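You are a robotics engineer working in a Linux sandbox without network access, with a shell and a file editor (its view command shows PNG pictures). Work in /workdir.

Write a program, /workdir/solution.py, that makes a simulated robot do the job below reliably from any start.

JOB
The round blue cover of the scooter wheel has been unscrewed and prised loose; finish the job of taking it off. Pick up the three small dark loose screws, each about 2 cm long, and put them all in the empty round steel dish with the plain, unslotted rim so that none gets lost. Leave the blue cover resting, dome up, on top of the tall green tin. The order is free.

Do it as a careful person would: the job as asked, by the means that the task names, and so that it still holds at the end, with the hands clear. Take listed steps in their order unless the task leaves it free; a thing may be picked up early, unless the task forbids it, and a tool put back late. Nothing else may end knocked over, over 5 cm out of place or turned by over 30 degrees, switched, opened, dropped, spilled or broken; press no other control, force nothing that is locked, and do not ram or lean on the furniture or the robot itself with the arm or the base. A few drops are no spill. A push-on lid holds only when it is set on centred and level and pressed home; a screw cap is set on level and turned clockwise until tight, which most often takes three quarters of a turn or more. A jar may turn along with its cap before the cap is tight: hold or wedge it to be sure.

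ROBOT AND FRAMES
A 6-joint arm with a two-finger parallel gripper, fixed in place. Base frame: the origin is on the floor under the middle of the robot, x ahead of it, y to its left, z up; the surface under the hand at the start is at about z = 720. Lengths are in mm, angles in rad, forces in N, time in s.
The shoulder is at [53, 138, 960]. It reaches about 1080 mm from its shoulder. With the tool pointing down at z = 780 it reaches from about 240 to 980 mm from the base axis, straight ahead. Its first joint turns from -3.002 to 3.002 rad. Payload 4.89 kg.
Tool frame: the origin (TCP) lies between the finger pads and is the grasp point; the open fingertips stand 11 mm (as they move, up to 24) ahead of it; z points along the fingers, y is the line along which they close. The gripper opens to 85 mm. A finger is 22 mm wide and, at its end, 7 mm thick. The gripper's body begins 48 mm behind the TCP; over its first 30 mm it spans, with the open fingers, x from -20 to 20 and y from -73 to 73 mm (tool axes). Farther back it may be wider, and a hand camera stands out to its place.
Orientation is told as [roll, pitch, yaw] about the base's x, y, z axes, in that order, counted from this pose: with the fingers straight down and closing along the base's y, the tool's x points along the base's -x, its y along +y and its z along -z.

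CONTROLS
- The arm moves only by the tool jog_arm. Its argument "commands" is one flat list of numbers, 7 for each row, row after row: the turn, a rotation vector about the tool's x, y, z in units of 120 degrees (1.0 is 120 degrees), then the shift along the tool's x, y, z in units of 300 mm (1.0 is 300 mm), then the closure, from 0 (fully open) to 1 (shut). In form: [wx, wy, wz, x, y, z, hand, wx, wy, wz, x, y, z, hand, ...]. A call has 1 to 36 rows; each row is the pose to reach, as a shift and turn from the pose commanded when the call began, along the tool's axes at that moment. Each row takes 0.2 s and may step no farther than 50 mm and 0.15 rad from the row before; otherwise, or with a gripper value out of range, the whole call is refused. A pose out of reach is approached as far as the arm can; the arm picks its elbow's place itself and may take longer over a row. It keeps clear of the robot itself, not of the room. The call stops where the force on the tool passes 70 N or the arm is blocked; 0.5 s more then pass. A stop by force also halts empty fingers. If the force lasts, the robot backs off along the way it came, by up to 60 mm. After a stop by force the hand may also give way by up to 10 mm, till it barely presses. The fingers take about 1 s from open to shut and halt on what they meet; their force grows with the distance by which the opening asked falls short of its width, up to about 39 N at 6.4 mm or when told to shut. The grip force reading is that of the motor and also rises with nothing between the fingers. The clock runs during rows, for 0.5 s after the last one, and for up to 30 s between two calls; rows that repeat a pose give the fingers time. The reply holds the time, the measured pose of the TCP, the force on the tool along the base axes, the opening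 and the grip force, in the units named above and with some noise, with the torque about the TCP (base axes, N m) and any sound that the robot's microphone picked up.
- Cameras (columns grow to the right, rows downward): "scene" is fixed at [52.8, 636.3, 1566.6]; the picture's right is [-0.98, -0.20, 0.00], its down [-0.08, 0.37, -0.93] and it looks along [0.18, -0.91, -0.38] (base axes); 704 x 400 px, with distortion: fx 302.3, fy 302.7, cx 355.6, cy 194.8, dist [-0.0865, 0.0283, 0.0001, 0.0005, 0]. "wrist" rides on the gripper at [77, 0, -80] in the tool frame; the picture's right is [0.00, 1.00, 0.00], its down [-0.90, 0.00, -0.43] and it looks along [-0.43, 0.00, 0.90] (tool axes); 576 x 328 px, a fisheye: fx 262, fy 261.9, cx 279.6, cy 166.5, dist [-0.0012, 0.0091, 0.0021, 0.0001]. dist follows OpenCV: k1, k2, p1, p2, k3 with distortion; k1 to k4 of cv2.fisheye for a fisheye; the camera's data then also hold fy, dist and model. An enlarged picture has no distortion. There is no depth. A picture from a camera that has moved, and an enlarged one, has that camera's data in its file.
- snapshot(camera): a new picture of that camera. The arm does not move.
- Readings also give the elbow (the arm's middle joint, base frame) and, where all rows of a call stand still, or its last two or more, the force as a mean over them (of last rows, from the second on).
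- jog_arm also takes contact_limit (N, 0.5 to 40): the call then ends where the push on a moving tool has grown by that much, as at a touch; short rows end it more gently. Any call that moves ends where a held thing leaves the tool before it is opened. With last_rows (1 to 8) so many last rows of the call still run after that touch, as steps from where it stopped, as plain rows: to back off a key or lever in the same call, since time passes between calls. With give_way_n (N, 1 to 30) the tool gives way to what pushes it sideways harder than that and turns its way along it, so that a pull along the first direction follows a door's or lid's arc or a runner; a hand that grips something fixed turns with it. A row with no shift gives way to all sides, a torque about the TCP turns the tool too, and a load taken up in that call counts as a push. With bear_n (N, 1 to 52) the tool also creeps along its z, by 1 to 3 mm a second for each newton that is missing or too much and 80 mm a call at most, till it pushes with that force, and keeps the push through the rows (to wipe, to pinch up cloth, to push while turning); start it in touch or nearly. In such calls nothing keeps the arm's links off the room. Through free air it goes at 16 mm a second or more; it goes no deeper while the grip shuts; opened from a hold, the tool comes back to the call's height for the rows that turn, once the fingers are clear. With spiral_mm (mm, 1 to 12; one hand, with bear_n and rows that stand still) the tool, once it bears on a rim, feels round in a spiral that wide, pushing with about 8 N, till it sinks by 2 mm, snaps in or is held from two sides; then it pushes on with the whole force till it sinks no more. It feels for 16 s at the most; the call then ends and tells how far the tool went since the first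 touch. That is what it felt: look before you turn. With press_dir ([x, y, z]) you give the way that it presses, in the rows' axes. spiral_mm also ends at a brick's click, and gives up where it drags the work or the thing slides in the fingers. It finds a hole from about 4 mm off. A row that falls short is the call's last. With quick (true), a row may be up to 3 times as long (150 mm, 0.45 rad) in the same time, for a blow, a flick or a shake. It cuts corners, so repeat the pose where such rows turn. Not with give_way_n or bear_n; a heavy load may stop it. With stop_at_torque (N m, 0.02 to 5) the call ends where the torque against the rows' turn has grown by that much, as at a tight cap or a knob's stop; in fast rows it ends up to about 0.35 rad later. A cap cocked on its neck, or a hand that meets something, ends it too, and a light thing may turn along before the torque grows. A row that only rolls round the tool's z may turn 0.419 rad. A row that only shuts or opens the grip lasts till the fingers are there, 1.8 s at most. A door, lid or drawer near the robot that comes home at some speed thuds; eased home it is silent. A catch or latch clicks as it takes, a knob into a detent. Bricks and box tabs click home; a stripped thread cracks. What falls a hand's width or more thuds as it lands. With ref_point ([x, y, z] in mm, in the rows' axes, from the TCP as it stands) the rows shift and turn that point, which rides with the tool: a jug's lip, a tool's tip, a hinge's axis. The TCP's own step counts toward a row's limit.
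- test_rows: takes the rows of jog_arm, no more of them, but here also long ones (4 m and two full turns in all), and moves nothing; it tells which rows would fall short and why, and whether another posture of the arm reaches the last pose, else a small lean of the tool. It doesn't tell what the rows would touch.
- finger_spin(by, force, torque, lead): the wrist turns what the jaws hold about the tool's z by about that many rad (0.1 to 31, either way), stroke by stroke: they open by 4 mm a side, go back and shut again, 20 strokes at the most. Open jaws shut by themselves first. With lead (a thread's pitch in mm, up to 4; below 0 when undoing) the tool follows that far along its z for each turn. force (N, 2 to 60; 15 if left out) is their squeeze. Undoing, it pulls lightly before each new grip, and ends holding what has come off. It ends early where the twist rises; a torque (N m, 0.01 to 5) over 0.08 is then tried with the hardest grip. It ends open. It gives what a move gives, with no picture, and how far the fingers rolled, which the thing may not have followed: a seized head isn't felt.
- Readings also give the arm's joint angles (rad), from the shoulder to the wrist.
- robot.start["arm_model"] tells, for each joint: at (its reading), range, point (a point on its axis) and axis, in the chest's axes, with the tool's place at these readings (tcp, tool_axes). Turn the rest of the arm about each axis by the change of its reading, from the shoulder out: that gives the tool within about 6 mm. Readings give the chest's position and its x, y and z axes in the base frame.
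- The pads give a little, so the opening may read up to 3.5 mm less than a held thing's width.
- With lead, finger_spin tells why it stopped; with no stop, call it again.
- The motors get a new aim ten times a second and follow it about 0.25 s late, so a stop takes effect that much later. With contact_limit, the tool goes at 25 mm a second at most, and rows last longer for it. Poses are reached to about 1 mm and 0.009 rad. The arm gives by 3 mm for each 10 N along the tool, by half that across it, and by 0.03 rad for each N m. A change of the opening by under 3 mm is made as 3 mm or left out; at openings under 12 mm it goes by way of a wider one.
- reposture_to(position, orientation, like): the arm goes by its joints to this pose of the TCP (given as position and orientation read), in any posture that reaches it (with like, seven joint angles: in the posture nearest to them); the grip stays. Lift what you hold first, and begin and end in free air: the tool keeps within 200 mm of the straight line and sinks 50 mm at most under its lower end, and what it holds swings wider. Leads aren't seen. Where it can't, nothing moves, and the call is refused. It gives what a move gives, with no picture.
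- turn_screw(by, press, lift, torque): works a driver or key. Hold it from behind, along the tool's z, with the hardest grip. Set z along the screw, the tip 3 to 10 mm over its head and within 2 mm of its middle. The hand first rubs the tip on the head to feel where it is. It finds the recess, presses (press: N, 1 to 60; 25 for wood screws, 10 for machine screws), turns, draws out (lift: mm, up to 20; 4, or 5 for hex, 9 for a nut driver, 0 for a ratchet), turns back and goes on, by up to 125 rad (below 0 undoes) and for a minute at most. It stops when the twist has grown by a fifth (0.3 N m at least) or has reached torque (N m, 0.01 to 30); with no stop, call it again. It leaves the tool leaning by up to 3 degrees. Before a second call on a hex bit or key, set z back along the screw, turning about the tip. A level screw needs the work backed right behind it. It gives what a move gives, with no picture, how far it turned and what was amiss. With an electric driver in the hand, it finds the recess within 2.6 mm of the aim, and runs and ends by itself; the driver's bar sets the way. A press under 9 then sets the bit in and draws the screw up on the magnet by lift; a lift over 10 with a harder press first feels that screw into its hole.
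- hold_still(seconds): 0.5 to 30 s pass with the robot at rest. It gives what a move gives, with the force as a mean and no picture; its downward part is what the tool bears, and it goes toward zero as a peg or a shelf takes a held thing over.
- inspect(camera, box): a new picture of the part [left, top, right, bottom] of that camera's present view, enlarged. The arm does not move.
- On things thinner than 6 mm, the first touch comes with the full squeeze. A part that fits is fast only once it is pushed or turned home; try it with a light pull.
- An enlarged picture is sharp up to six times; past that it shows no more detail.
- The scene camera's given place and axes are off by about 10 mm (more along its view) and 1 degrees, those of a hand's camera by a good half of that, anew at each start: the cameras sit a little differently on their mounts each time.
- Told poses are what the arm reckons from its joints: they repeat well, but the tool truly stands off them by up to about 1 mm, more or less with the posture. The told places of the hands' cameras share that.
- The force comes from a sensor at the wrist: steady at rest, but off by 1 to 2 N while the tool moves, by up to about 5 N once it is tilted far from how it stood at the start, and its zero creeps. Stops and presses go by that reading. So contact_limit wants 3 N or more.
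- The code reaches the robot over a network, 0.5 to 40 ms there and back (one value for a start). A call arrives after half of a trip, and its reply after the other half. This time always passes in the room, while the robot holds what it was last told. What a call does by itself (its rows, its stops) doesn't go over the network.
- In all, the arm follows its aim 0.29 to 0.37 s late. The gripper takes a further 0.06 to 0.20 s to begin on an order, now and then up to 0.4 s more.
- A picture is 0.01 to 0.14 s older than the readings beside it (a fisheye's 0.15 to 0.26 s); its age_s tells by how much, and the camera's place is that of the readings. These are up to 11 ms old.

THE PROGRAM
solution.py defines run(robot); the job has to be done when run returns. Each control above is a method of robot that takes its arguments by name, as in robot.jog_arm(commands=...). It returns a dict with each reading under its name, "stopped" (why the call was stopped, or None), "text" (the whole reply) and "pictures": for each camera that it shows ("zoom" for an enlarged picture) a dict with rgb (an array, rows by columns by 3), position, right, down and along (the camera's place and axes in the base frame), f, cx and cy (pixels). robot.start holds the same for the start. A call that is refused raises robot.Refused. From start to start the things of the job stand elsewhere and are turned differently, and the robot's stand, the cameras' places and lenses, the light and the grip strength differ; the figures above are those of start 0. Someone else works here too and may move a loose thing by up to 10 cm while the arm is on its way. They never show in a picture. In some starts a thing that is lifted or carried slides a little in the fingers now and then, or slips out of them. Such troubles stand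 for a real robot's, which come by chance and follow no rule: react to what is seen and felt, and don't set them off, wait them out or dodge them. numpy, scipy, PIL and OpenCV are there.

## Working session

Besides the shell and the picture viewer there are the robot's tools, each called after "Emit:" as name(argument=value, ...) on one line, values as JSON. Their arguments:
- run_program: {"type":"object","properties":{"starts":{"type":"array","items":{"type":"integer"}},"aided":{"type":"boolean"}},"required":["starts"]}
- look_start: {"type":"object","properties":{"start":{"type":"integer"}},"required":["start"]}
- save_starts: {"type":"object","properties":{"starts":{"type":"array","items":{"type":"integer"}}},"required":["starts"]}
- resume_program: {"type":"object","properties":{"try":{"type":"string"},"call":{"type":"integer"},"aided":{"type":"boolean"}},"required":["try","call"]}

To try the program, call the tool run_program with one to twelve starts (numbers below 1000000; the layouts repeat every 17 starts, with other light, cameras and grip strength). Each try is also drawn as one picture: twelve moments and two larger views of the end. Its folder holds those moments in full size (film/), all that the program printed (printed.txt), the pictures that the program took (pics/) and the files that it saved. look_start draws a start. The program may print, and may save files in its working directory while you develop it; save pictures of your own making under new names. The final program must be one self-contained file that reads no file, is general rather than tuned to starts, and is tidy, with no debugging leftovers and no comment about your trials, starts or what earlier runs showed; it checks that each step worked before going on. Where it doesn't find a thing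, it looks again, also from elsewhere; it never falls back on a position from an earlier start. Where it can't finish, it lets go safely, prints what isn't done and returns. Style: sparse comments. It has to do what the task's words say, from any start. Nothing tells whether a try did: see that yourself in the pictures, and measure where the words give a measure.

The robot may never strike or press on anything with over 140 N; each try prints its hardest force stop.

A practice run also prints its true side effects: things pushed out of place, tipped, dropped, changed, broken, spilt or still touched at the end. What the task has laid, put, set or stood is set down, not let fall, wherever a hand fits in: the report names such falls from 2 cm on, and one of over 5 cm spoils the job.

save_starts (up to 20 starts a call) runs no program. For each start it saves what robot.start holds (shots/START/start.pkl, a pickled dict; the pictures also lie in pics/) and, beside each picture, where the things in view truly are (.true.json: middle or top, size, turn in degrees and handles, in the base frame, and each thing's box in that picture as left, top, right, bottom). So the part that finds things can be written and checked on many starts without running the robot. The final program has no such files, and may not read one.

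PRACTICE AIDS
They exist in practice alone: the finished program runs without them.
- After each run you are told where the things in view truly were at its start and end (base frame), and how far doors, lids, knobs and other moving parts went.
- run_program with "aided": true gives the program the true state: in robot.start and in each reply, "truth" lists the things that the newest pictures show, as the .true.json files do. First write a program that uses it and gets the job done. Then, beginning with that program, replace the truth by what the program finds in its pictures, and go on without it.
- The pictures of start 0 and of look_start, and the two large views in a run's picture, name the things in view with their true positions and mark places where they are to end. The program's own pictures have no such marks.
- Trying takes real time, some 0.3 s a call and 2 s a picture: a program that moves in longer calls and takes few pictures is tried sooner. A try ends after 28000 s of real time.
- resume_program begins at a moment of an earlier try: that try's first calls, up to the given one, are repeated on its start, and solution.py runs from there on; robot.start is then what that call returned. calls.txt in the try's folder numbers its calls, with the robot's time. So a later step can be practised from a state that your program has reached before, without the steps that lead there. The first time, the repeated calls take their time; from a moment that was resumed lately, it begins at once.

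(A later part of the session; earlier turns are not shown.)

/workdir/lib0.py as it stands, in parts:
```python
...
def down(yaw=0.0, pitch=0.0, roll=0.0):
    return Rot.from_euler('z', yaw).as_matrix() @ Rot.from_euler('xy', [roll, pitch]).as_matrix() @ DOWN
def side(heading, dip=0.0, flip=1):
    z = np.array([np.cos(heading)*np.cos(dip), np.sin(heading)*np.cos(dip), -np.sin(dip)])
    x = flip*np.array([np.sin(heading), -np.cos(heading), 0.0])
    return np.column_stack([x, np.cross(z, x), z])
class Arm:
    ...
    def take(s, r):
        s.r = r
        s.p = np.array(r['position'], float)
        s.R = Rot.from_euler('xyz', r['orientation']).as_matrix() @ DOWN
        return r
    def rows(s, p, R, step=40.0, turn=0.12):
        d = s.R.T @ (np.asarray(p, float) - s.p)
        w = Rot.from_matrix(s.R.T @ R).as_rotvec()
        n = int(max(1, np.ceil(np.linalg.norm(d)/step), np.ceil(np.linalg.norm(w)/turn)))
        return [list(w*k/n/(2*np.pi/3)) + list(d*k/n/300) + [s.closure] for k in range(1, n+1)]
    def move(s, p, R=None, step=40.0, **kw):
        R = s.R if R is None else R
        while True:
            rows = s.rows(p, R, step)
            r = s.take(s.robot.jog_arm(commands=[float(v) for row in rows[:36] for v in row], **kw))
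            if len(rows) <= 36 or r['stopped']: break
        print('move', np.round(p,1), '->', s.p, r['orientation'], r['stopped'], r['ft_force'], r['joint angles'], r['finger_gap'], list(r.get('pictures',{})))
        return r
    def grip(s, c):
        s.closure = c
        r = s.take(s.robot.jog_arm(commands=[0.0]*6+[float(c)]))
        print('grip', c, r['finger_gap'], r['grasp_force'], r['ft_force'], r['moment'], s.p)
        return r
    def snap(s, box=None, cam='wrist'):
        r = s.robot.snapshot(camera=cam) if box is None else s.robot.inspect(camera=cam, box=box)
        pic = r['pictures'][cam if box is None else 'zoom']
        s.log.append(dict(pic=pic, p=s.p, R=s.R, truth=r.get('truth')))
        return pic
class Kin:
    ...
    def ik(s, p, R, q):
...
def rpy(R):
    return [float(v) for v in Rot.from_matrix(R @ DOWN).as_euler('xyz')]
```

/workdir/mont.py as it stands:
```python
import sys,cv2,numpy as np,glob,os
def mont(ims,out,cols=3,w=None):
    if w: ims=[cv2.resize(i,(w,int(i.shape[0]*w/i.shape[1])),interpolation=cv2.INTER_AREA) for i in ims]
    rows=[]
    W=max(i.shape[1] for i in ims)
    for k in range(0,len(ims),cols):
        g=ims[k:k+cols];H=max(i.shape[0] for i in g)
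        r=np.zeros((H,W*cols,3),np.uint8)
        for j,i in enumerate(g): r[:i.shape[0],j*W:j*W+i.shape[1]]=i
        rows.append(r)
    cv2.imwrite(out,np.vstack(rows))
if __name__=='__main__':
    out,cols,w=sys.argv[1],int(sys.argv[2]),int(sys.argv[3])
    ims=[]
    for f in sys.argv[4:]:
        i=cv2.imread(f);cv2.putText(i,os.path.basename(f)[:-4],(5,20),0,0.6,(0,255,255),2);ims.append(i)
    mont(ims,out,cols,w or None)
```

View /workdir/v/a.png

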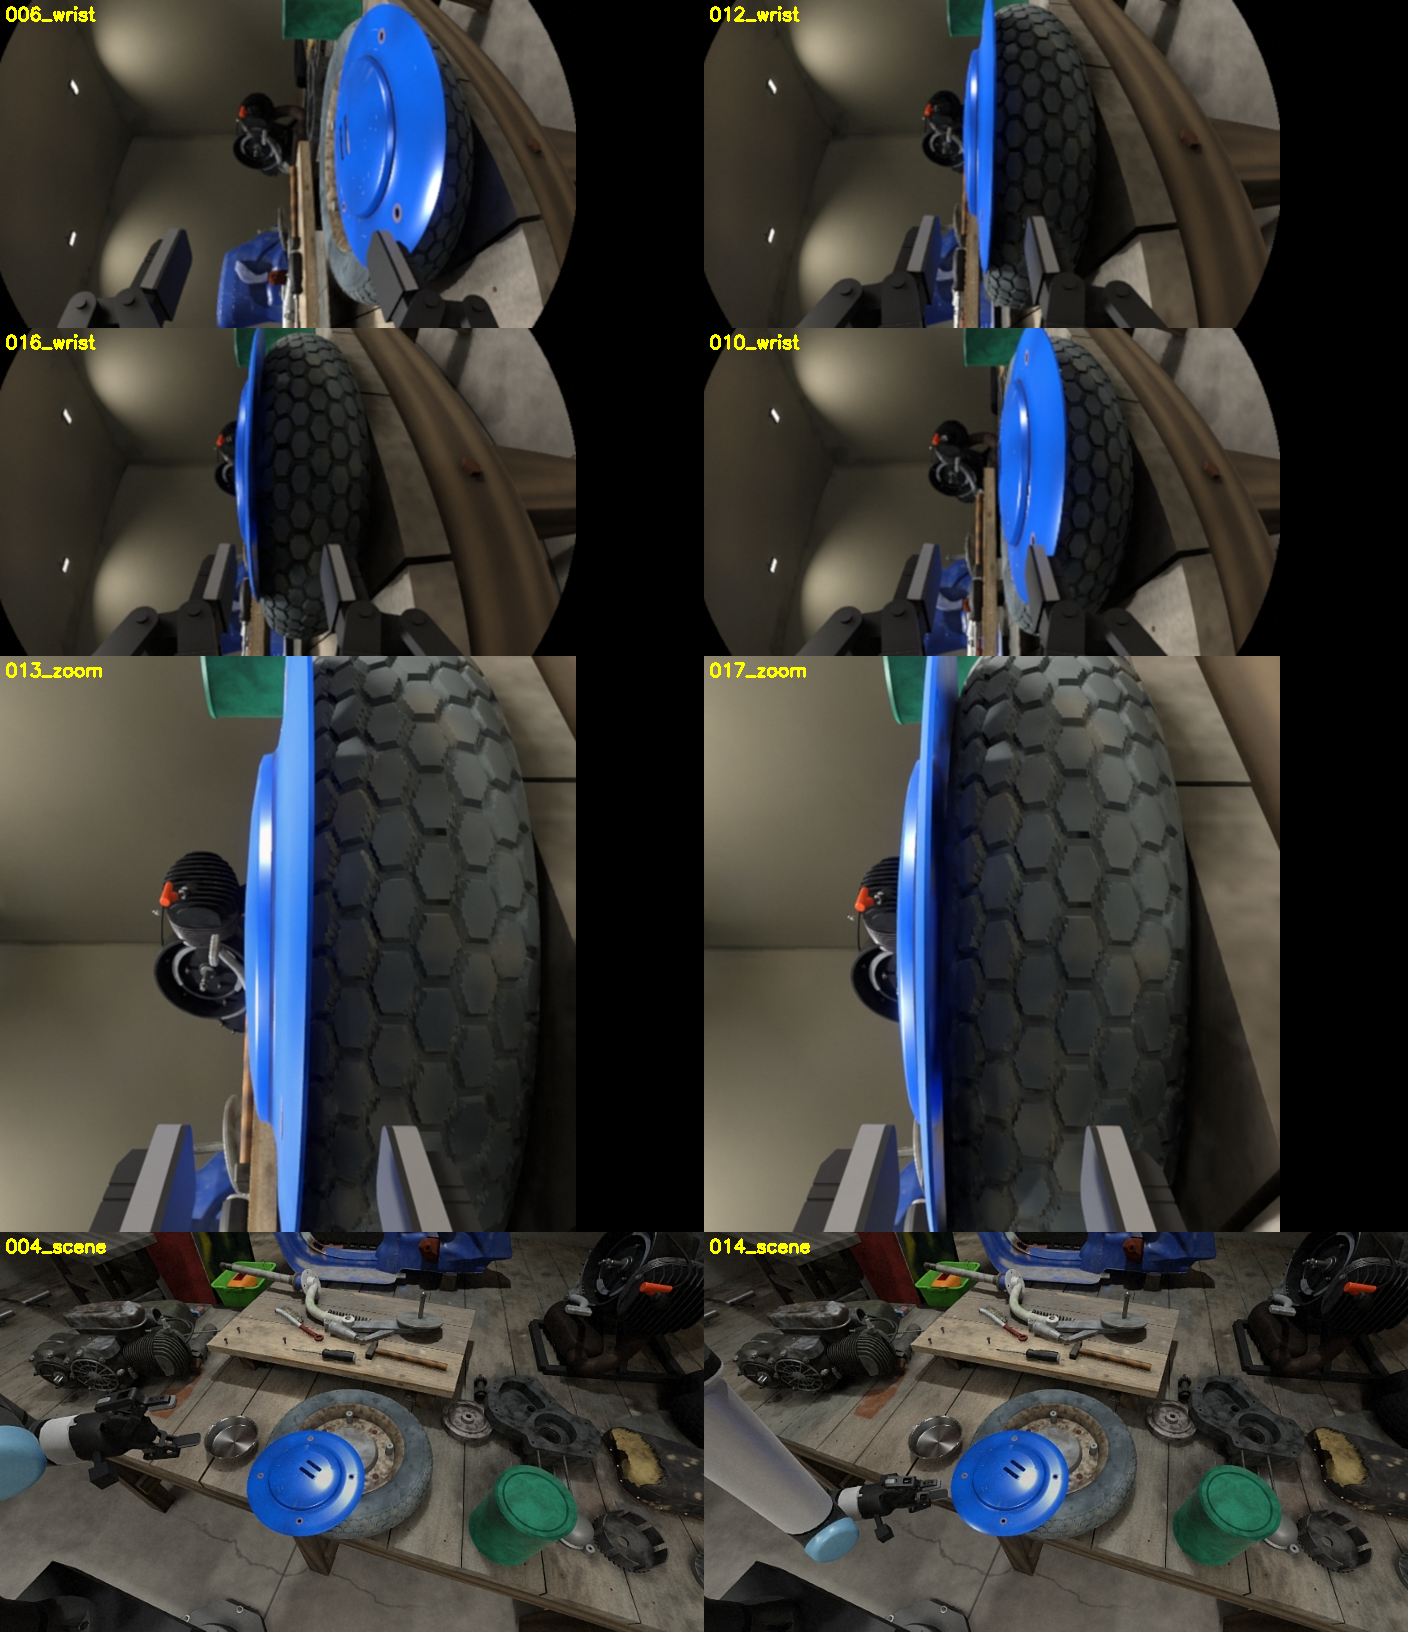

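```bash
cd /workdir; cat lib0.py > solution.py; cat >> solution.py <<'EOF'
def run(robot):
    a = Arm(robot); k=Kin(robot.start)
    T={t['name']:np.array(t['centre']) for t in robot.start['truth']}
    def tr():
        a.snap()
        print([(t['centre'],t['tilt'],t['yaw'],t['foot_top_z']) for t in a.log[-1]['truth'] if t['name']=='wheel cover'])
    c=T['wheel cover']; tin=T['grease tin']
    h=-1.0; u=np.array([np.cos(h),np.sin(h),0])
    R=side(h,-0.12,1); p=np.array([c[0],c[1],1000.])-u*170
    a.move([520,-50,1100],down())
    q=k.ik(p,R,[-0.4,0,0,2.3,0.8,-2.0,1.5]); print(q)
    r=a.take(robot.reposture_to(position=list(p),orientation=rpy(R),like=list(q)))
    a.grip(0.6)
    g=np.array([c[0],c[1],812.])-u*123
    p=g-R[:,2]*45
    a.move(p+[0,0,40],R); a.move(p,R,contact_limit=10); tr()
    a.move(g,R,contact_limit=6); tr()
    a.grip(0.8);a.grip(1.0); tr()
    for dz in (5,10,20,40,130):
        r=a.move(g+[0,0,dz],R,step=10);print(r['moment'],r['grasp_force']); tr()
    a.snap(cam='scene')
    g2=np.array([tin[0],tin[1],950.])-u*123
    r=a.move(g2,R,step=20); tr()
    for z in (910,900,895,890,886,882):
        g2[2]=z
        r=a.move(g2,R,step=4,contact_limit=4);print(r['moment']);tr()
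        if r['stopped']:break
    a.grip(0.6);tr()
    a.move(a.p-R[:,2]*60,R,step=10);tr()
    a.snap([190,20,370,260])
    pickle.dump(a.log,open('log.pkl','wb'))
EOF
```

```text
(no output)
```

Emit:
run_program(starts=[2], aided=true)

```text
start 2: the program ran to its end; ended at 38 s after 39 calls; force stops 0; side effects: none; picture: runs/004_start2/film.png
truly, at the start (base frame, mm): steel parts dish middle [578.0, -19.0, 741.0], turned 87.0 degrees; wheel cover middle [500.0, -290.0, 824.0], turned -90.0 degrees; grease tin middle [549.0, -753.0, 809.0], turned -1.0 degrees; spark plug middle [791.0, 301.0, 926.0], turned -90.0 degrees
truly, at the end (base frame, mm): steel parts dish middle [578.0, -19.0, 741.0], turned 87.0 degrees; wheel cover middle [549.0, -752.0, 901.0], turned -90.0 degrees; grease tin middle [549.0, -753.0, 809.0], turned -1.0 degrees; scooter wheel middle [620.0, -350.0, 767.0], turned -90.0 degrees; clutch cover middle [606.0, -917.0, 740.0], turned -90.0 degrees; brake drum middle [862.0, -641.0, 738.0], turned -90.0 degrees
 -186.5  832. ] -> [ 434.2 -186.1  832.7] [-1.695, 0.002, 0.567] None [-2.4, 0.8, -1.2] [-0.51, 0.7, 0.0, 2.651, 1.922, -2.061, 1.503] 4.3 []
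[0.86, 0.54, 0.27] 28.2
[([501.0, -289.0, 848.0], 3, -90.0, [828.0, 868.0])]
move [ 433.5 -186.5  852. ] -> [ 432.4 -186.4  852.2] [-1.697, -0.002, 0.576] None [-2.2, 0.9, -1.7] [-0.524, 0.609, 0.0, 2.674, 1.855, -2.039, 1.508] 4.3 []
[0.8, 0.51, 0.2] 28.3
[([500.0, -288.0, 868.0], 3, -90.0, [847.0, 888.0])]
move [ 433.5 -186.5  942. ] -> [ 434.4 -186.1  942.1] [-1.691, 0.005, 0.567] None [-2.3, 0.3, -1.9] [-0.51, 0.14, 0.0, 2.656, 1.361, -2.059, 1.501] 4.3 []
[0.75, 0.48, 0.29] 28.9
[([501.0, -289.0, 957.0], 3, -90.0, [938.0, 976.0])]
move [ 482.5 -649.5  950. ] -> [ 483.8 -650.3  947.5] [-1.686, 0.0, 0.57] None [-2.5, 0.3, -1.5] [-1.243, 0.607, 0.0, 1.794, 0.949, -1.33, 1.6] 4.3 []
[([551.0, -753.0, 961.0], 2, -90.0, [944.0, 979.0])]
move [ 482.5 -649.5  910. ] -> [ 482.6 -649.4  910.2] [-1.686, 0.0, 0.57] None [-2.4, 0.1, -0.8] [-1.244, 0.675, 0.0, 1.808, 1.031, -1.326, 1.6] 4.3 []
[0.9, 0.6, 0.33]
[([550.0, -752.0, 924.0], 2, -90.0, [906.0, 942.0])]
move [ 482.5 -649.5  900. ] -> [ 482.3 -649.   899.5] [-1.689, -0.005, 0.571] None [-2.6, 0.2, -1.0] [-1.244, 0.696, 0.0, 1.812, 1.059, -1.328, 1.606] 4.3 []
[0.87, 0.56, 0.34]
[([550.0, -752.0, 914.0], 3, -90.0, [895.0, 932.0])]
move [ 482.5 -649.5  895. ] -> [ 482.7 -649.9  895.4] [-1.7, 0.002, 0.57] None [-3.0, 0.2, -1.2] [-1.244, 0.71, 0.0, 1.812, 1.084, -1.328, 1.6] 4.3 []
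[0.86, 0.57, 0.4]
[([550.0, -752.0, 911.0], 3, -90.0, [890.0, 931.0])]
move [ 482.5 -649.5  890. ] -> [ 482.3 -649.6  889.9] [-1.693, 0.0, 0.571] None [-4.5, 0.4, -0.2] [-1.246, 0.717, 0.0, 1.812, 1.082, -1.326, 1.602] 4.3 []
[0.72, 0.51, 0.02]
[([550.0, -752.0, 905.0], 3, -90.0, [885.0, 924.0])]
move [ 482.5 -649.5  886. ] -> [ 482.6 -648.7  888.2] [-1.689, 0.003, 0.567] stopped in row 1: the force on the tool changed by as much as was asked; the commanded pose now lies on the row's line, as far along as the tool got [-4.5, 1.8, -0.9] [-1.243, 0.719, 0.0, 1.812, 1.084, -1.332, 1.595] 4.3 []
[0.78, 0.53, 0.22]
[([549.0, -752.0, 903.0], 3, -90.0, [883.0, 923.0])]
grip 0.6 34.0 0.1 [-2.4, 0.6, 2.5] [0.39, 0.26, 0.29] [ 483.  -649.9  888.2]
[([549.0, -752.0, 901.0], 2, -90.0, [887.0, 916.0])]
move [ 450.8 -599.8  881. ] -> [ 450.6 -599.2  881.6] [-1.686, 0.0, 0.572] None [-2.7, 0.0, 2.8] [-1.276, 0.651, 0.0, 1.995, 1.194, -1.295, 1.604] 34.0 []
[([549.0, -752.0, 901.0], 2, -90.0, [887.0, 916.0])]
```

```bash
cd /workdir; head -22 runs/004_start2/printed.txt | cut -c1-200; P=runs/004_start2/pics; python3 mont.py v/a.png 3 480 $(ls $P/*_wrist.png | sed -n '3,4p;8,10p;13,17p') $P/*zoom.png $P/0*[1-9]_scene.png 2>&1 | tail -1
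```

```text
move [ 520  -50 1100] -> [ 519.8  -50.  1099.9] [0.004, -0.003, 0.0] None [0.1, -0.2, 0.4] [-0.405, -0.113, 0.0, 1.787, 1.676, 1.567, -0.405] 85.2 []
[-0.38777179 -0.17956549  0.          2.65472839  1.0500577  -2.17845048
  1.48754993]
grip 0.6 34.4 0.0 [-2.4, 0.4, 3.0] [0.45, 0.3, 0.29] [ 408.  -146.8 1000.1]
move [ 409.4 -148.9  846.6] -> [ 408.7 -149.4  846.7] [-1.689, 0.0, 0.574] None [-2.7, 0.0, 3.3] [-0.403, 0.651, 0.0, 2.726, 1.951, -2.161, 1.491] 34.4 []
move [ 409.4 -148.9  806.6] -> [ 410.1 -148.9  806.8] [-1.691, 0.0, 0.574] None [-2.4, -0.3, 3.0] [-0.4, 0.864, 0.0, 2.688, 2.128, -2.161, 1.489] 34.4 []
[([500.0, -290.0, 824.0], 2, -90.0, [809.0, 839.0])]
move [ 433.5 -186.5  812. ] -> [ 432.7 -186.7  812. ] [-1.693, 0.0, 0.566] None [-3.3, 0.8, 2.4] [-0.515, 0.798, 0.0, 2.637, 2.0, -2.058, 1.506] 34.4 []
[([500.0, -290.0, 824.0], 2, -90.0, [809.0, 839.0])]
grip 0.8 16.3 0.0 [-3.1, 0.9, 2.4] [0.37, 0.25, 0.33] [ 432.7 -186.6  812. ]
grip 1.0 4.3 28.1 [-2.2, 1.0, 2.4] [0.77, 0.25, 0.37] [ 432.8 -186.6  811.3]
[([499.0, -290.0, 826.0], 3, -90.0, [806.0, 845.0])]
move [ 433.5 -186.5  817. ] -> [ 433.2 -186.2  816.4] [-1.69, 0.012, 0.567] None [-2.8, -0.1, -1.4] [-0.513, 0.773, 0.0, 2.642, 1.979, -2.056, 1.496] 4.3 []
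[0.82, 0.54, 0.39] 28.6
[([500.0, -289.0, 831.0], 3, -90.0, [812.0, 850.0])]
move [ 433.5 -186.5  822. ] -> [ 433.7 -186.8  821.8] [-1.697, -0.005, 0.574] None [-3.0, 0.6, -2.2] [-0.522, 0.757, 0.0, 2.649, 1.976, -2.042, 1.511] 4.3 []
[0.75, 0.51, 0.33] 28.2
[([501.0, -289.0, 837.0], 3, -90.0, [817.0, 858.0])]
move [ 433.5 -186.5  832. ] -> [ 434.2 -186.1  832.7] [-1.695, 0.002, 0.567] None [-2.4, 0.8, -1.2] [-0.51, 0.7, 0.0, 2.651, 1.922, -2.061, 1.503] 4.3 []
[0.86, 0.54, 0.27] 28.2
[([501.0, -289.0, 848.0], 3, -90.0, [828.0, 868.0])]
move [ 433.5 -186.5  852. ] -> [ 432.4 -186.4  852.2] [-1.697, -0.002, 0.576] None [-2.2, 0.9, -1.7] [-0.524, 0.609, 0.0, 2.674, 1.855, -2.039, 1.508] 4.3 []
```

View /workdir/v/a.png

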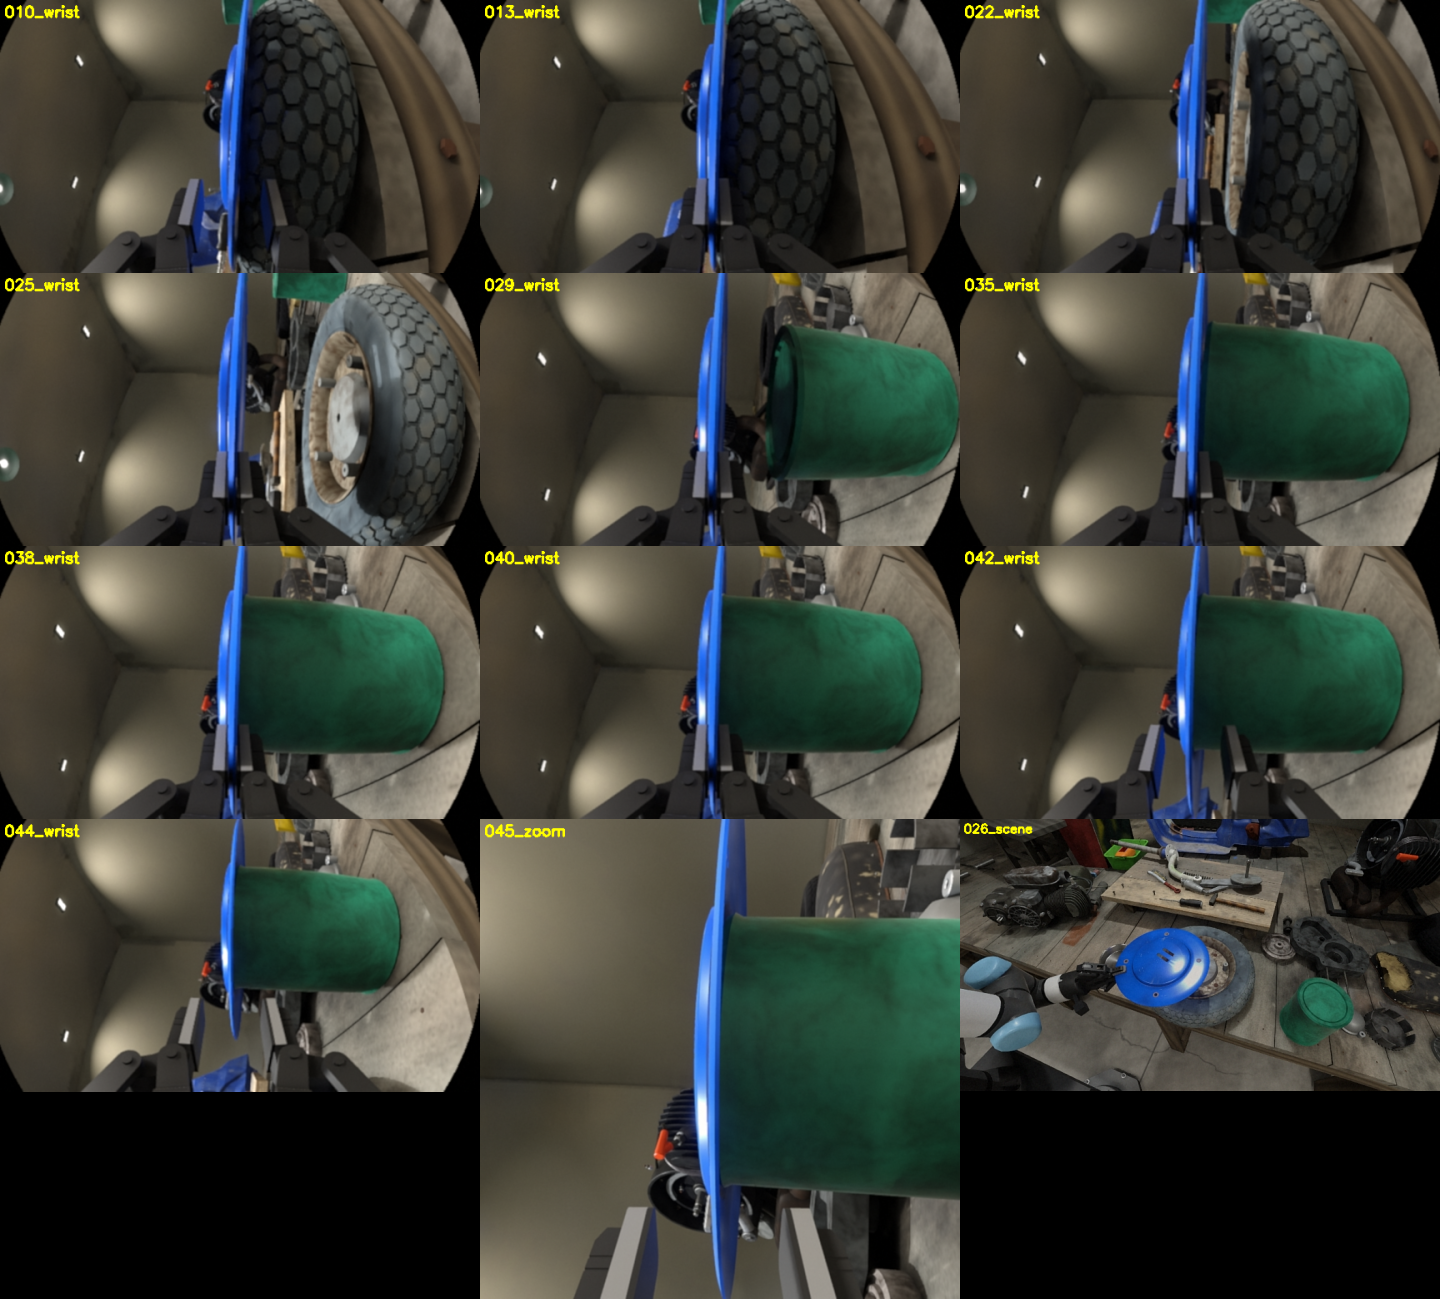

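```bash
cd /workdir; python3 - <<'EOF'
s=open('lib0.py').read()
s=s.replace("def move(s, p, R=None, step=40.0, **kw):","def move(s, p, R=None, step=40.0, settle=0, **kw):")
s=s.replace("rows = s.rows(p, R, step)\n","rows = s.rows(p, R, step); rows += rows[-1:]*settle\n")
s=s.replace("        print('move', np.round(p,1), '->', s.p, r['orientation'], r['stopped'], r['ft_force'], r['joint angles'], r['finger_gap'], list(r.get('pictures',{})))\n",
"        if r['stopped'] or np.linalg.norm(s.p-p)>4: print('  move t=',r['time'], np.round(p,1), '->', s.p, str(r['stopped'])[:90], r['ft_force'], r['finger_gap'])\n        for l in r['text'].split('\\n'):\n            if 'sound' in l or 'hear' in l: print('  ',l,[k for k in r])\n")
s=s.replace("        print('grip', c, r['finger_gap'], r['grasp_force'], r['ft_force'], r['moment'], s.p)\n","")
s=s.replace("def snap(s, box=None, cam='wrist'):","def snap(s, box=None, cam='wrist', tag=''):").replace("truth=r.get('truth'))","truth=r.get('truth'), tag=tag, gap=s.r['finger_gap'])")
open('lib0.py','w').write(s)
EOF
cat lib0.py > solution.py; cat >> solution.py <<'EOF'
def proj(pic, P):
    d=P-pic['position']; x,y,z=d@pic['right'],d@pic['down'],d@pic['along']
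    r=np.hypot(x,y); t=np.arctan2(r,z)
    return pic['cx']+pic['f']*t*x/r, pic['cy']+pic['f']*t*y/r
def run(robot):
    a = Arm(robot); k=Kin(robot.start)
    try: job(robot,a,k)
    finally: pickle.dump(a.log,open('log.pkl','wb'))
def job(robot,a,k):
    T={}
    def look(tag,box=None):
        pic=a.snap(box,tag=tag)
        tr=a.log[-1]['truth']
        for t in tr:
            if t['name']!='cover screw':
                if t['name'] in T and np.linalg.norm(T[t['name']]-t['centre'])>5 and t['name']!='wheel cover': print('MOVED',a.r['time'],t['name'],T[t['name']],t['centre'])
                T[t['name']]=np.array(t['centre'])
        look.screws=[(np.array(t['centre']),t['tilt']) for t in tr if t['name']=='cover screw']
        look.cover=[(t['centre'],t['tilt']) for t in tr if t['name']=='wheel cover']
        return pic
    def zoom(tag,pic,P,h):
        u,v=proj(pic,P); u=np.clip(u,h,576-h); v=np.clip(v,h,328-h)
        a.snap([int(u-h),int(v-h),int(u+h),int(v+h)],tag=tag)
    a.move([a.p[0],a.p[1],1110],down())
    S=[]
    for p,R in [([620,0,1100],down(0,0.3)),([620,0,1100],down(1.1)),([620,0,1100],down()),([620,0,1100],down(-1.1)),
                ([600,-250,1100],down(-0.3,0.1,-0.4)),([520,-560,1110],down(-0.5)),([560,-280,1110],down()),([720,-120,1080],down(0,-0.2,0.35)),([740,130,1100],down(0,-0.2,-0.3)),([780,30,1040],down(0,-0.25)),([850,30,1040],down(0,0))]:
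        a.move(p,R,settle=2); pic=look('survey')
        for s,_ in look.screws:
            if all(np.linalg.norm(s-x)>3 for x in S): S.append(s)
    print('screws',S,T)
    for n in range(5):
        a.move([800,30,1020],down(0,-0.2),settle=2); look('board')
        S=[s for s,t in look.screws if np.linalg.norm(s[:2]-T['steel parts dish'][:2])>70 or s[2]>770]
        print('todo',a.r['time'],look.screws)
        if not S: break
        s=min(S,key=lambda s:s[0])
        best=None
        for lean in (0,0.15,0.3):
          for yaw in (0,0.4,-0.4,0.8,-0.8,1.2,-1.2):
            R=Rot.from_euler('y',-lean).as_matrix()@down(yaw)
            q=k.ik(s+[0,0,70],R,a.r['joint angles'])
            if q is None or q[3]<0.3: continue
            cl=15
            for o in S:
                if o is not s:
                    d=np.abs(R.T@(o-s)); cl=min(cl,np.hypot(max(d[0]-11,0),max(d[1]-22,0))-6)
            sc=cl-10*lean-abs(yaw)
            if best is None or sc>best[0]: best=(sc,R,lean,yaw)
        _,R,lean,yaw=best
        a.closure=0.68
        a.move(s+[0,0,70]-R[:,2]*10,R,settle=2); pic=look('hover'); zoom('hoverz',pic,s,50)
        s2=min([x for x,_ in look.screws]+[s+999],key=lambda x:np.linalg.norm(x-s))
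        if np.linalg.norm(s2-s)>2:
            print('SCREW MOVED',s,s2); continue
        g=s+[0,0,-5+11*np.sin(lean)]-R[:,2]*24
        a.move(g+[0,0,25],R,step=15,settle=1); a.move(g,R,contact_limit=5,settle=1); pic=look('around'); zoom('aroundz',pic,s,50)
        r=a.grip(1.0); print('grip',s,lean,yaw,r['finger_gap'],r['grasp_force'],look.screws)
        r=a.move(g+[0,0,40],R,step=15,settle=1); look('lifted'); print('lift',r['finger_gap'],look.screws)
        if r['finger_gap']<3: a.grip(0); a.move(g+[0,0,120],R); continue
        d=T['steel parts dish']
        r=a.move([d[0]-10,d[1],925],down(),step=25,settle=2); pic=look('overdish'); zoom('overdishz',pic,d,90); print('over',r['finger_gap'],look.screws)
        if r['finger_gap']<3: a.grip(0); a.move(a.p+[0,0,100]); continue
        d=T['steel parts dish']
        o=[(-30,0),(-5,22),(-5,-22),(0,0),(0,0)][n]
        a.move([d[0]+o[0],d[1]+o[1],925],down(),step=25)
        a.move([d[0]+o[0],d[1]+o[1],800],down(),step=25,settle=1); look('low')
        r=a.move([d[0]+o[0],d[1]+o[1],745],down(),contact_limit=3); print('down',a.p,r['finger_gap'])
        a.grip(0.72)
        a.move([d[0]+o[0],d[1]+o[1],925],down(),step=25); a.closure=0
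        a.move([d[0]-20,d[1],935],down(),settle=3); pic=look('after'); zoom('afterz',pic,d,90); print('after',look.screws)
        a.move([a.p[0],a.p[1],1000],down())
    c=T['wheel cover']
    h=-1.05; u=np.array([np.cos(h),np.sin(h),0])
    R=side(h,-0.1,1); p=np.array([c[0],c[1],1020.])-u*175
    a.move([520,-50,1100],down(),settle=2); look('cover0')
    q=k.ik(p,R,[-0.4,0,0,2.3,0.8,-2.0,1.5])
    r=a.take(robot.reposture_to(position=list(p),orientation=rpy(R),like=list(q)))
    a.move(p+[0,0,-70],R,settle=2); look('cover1')
    a.move(p+[0,0,-130],R,settle=2); look('cover2')
    c=T['wheel cover']; print('cover',c)
    a.closure=0.6
    g=np.array([c[0],c[1],812.])-u*123
    p=g-R[:,2]*45
    a.move(p+[0,0,30],R,settle=2); look('cover3'); a.move(p,R,contact_limit=10)
    a.move(g,R,contact_limit=6)
    r=a.grip(1.0); print('cgrip',r['finger_gap'],r['ft_force'])
    r=a.move(g+[0,0,30],R,step=10,settle=2); look('held'); print('clift',r['finger_gap'],r['ft_force'],r['moment'],look.cover)
    tin=T['grease tin']; R=side(h,-0.07,1)
    g2=np.array([tin[0],tin[1],925.])-u*123
    g1=(g+g2)/2; g1[2]=925
    r=a.move([g[0],g[1],925],R,step=20)
    r=a.move(g1,R,step=20,settle=2); look('carry'); print('carry',r['finger_gap'],r['ft_force'],r['moment'],look.cover)
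    tin=T['grease tin']; g2=np.array([tin[0],tin[1],925.])-u*123
    r=a.move(g2,R,step=20,settle=2); look('overtin'); print('overtin',r['finger_gap'],r['ft_force'],r['moment'],look.cover)
    if r['finger_gap']<2:
        a.snap(cam='scene'); return
    tin=T['grease tin']; g2=np.array([tin[0],tin[1],925.])-u*123
    a.move(g2,R,step=20); g2[2]=885
    r=a.move(g2,R,contact_limit=4)
    a.grip(0.6)
    a.move(a.p-R[:,2]*60,R,step=10,settle=2); look('placed'); print(look.cover)
    a.move(a.p+[0,0,90],R,settle=2); look('placed2')
EOF
```

```text
(no output)
```

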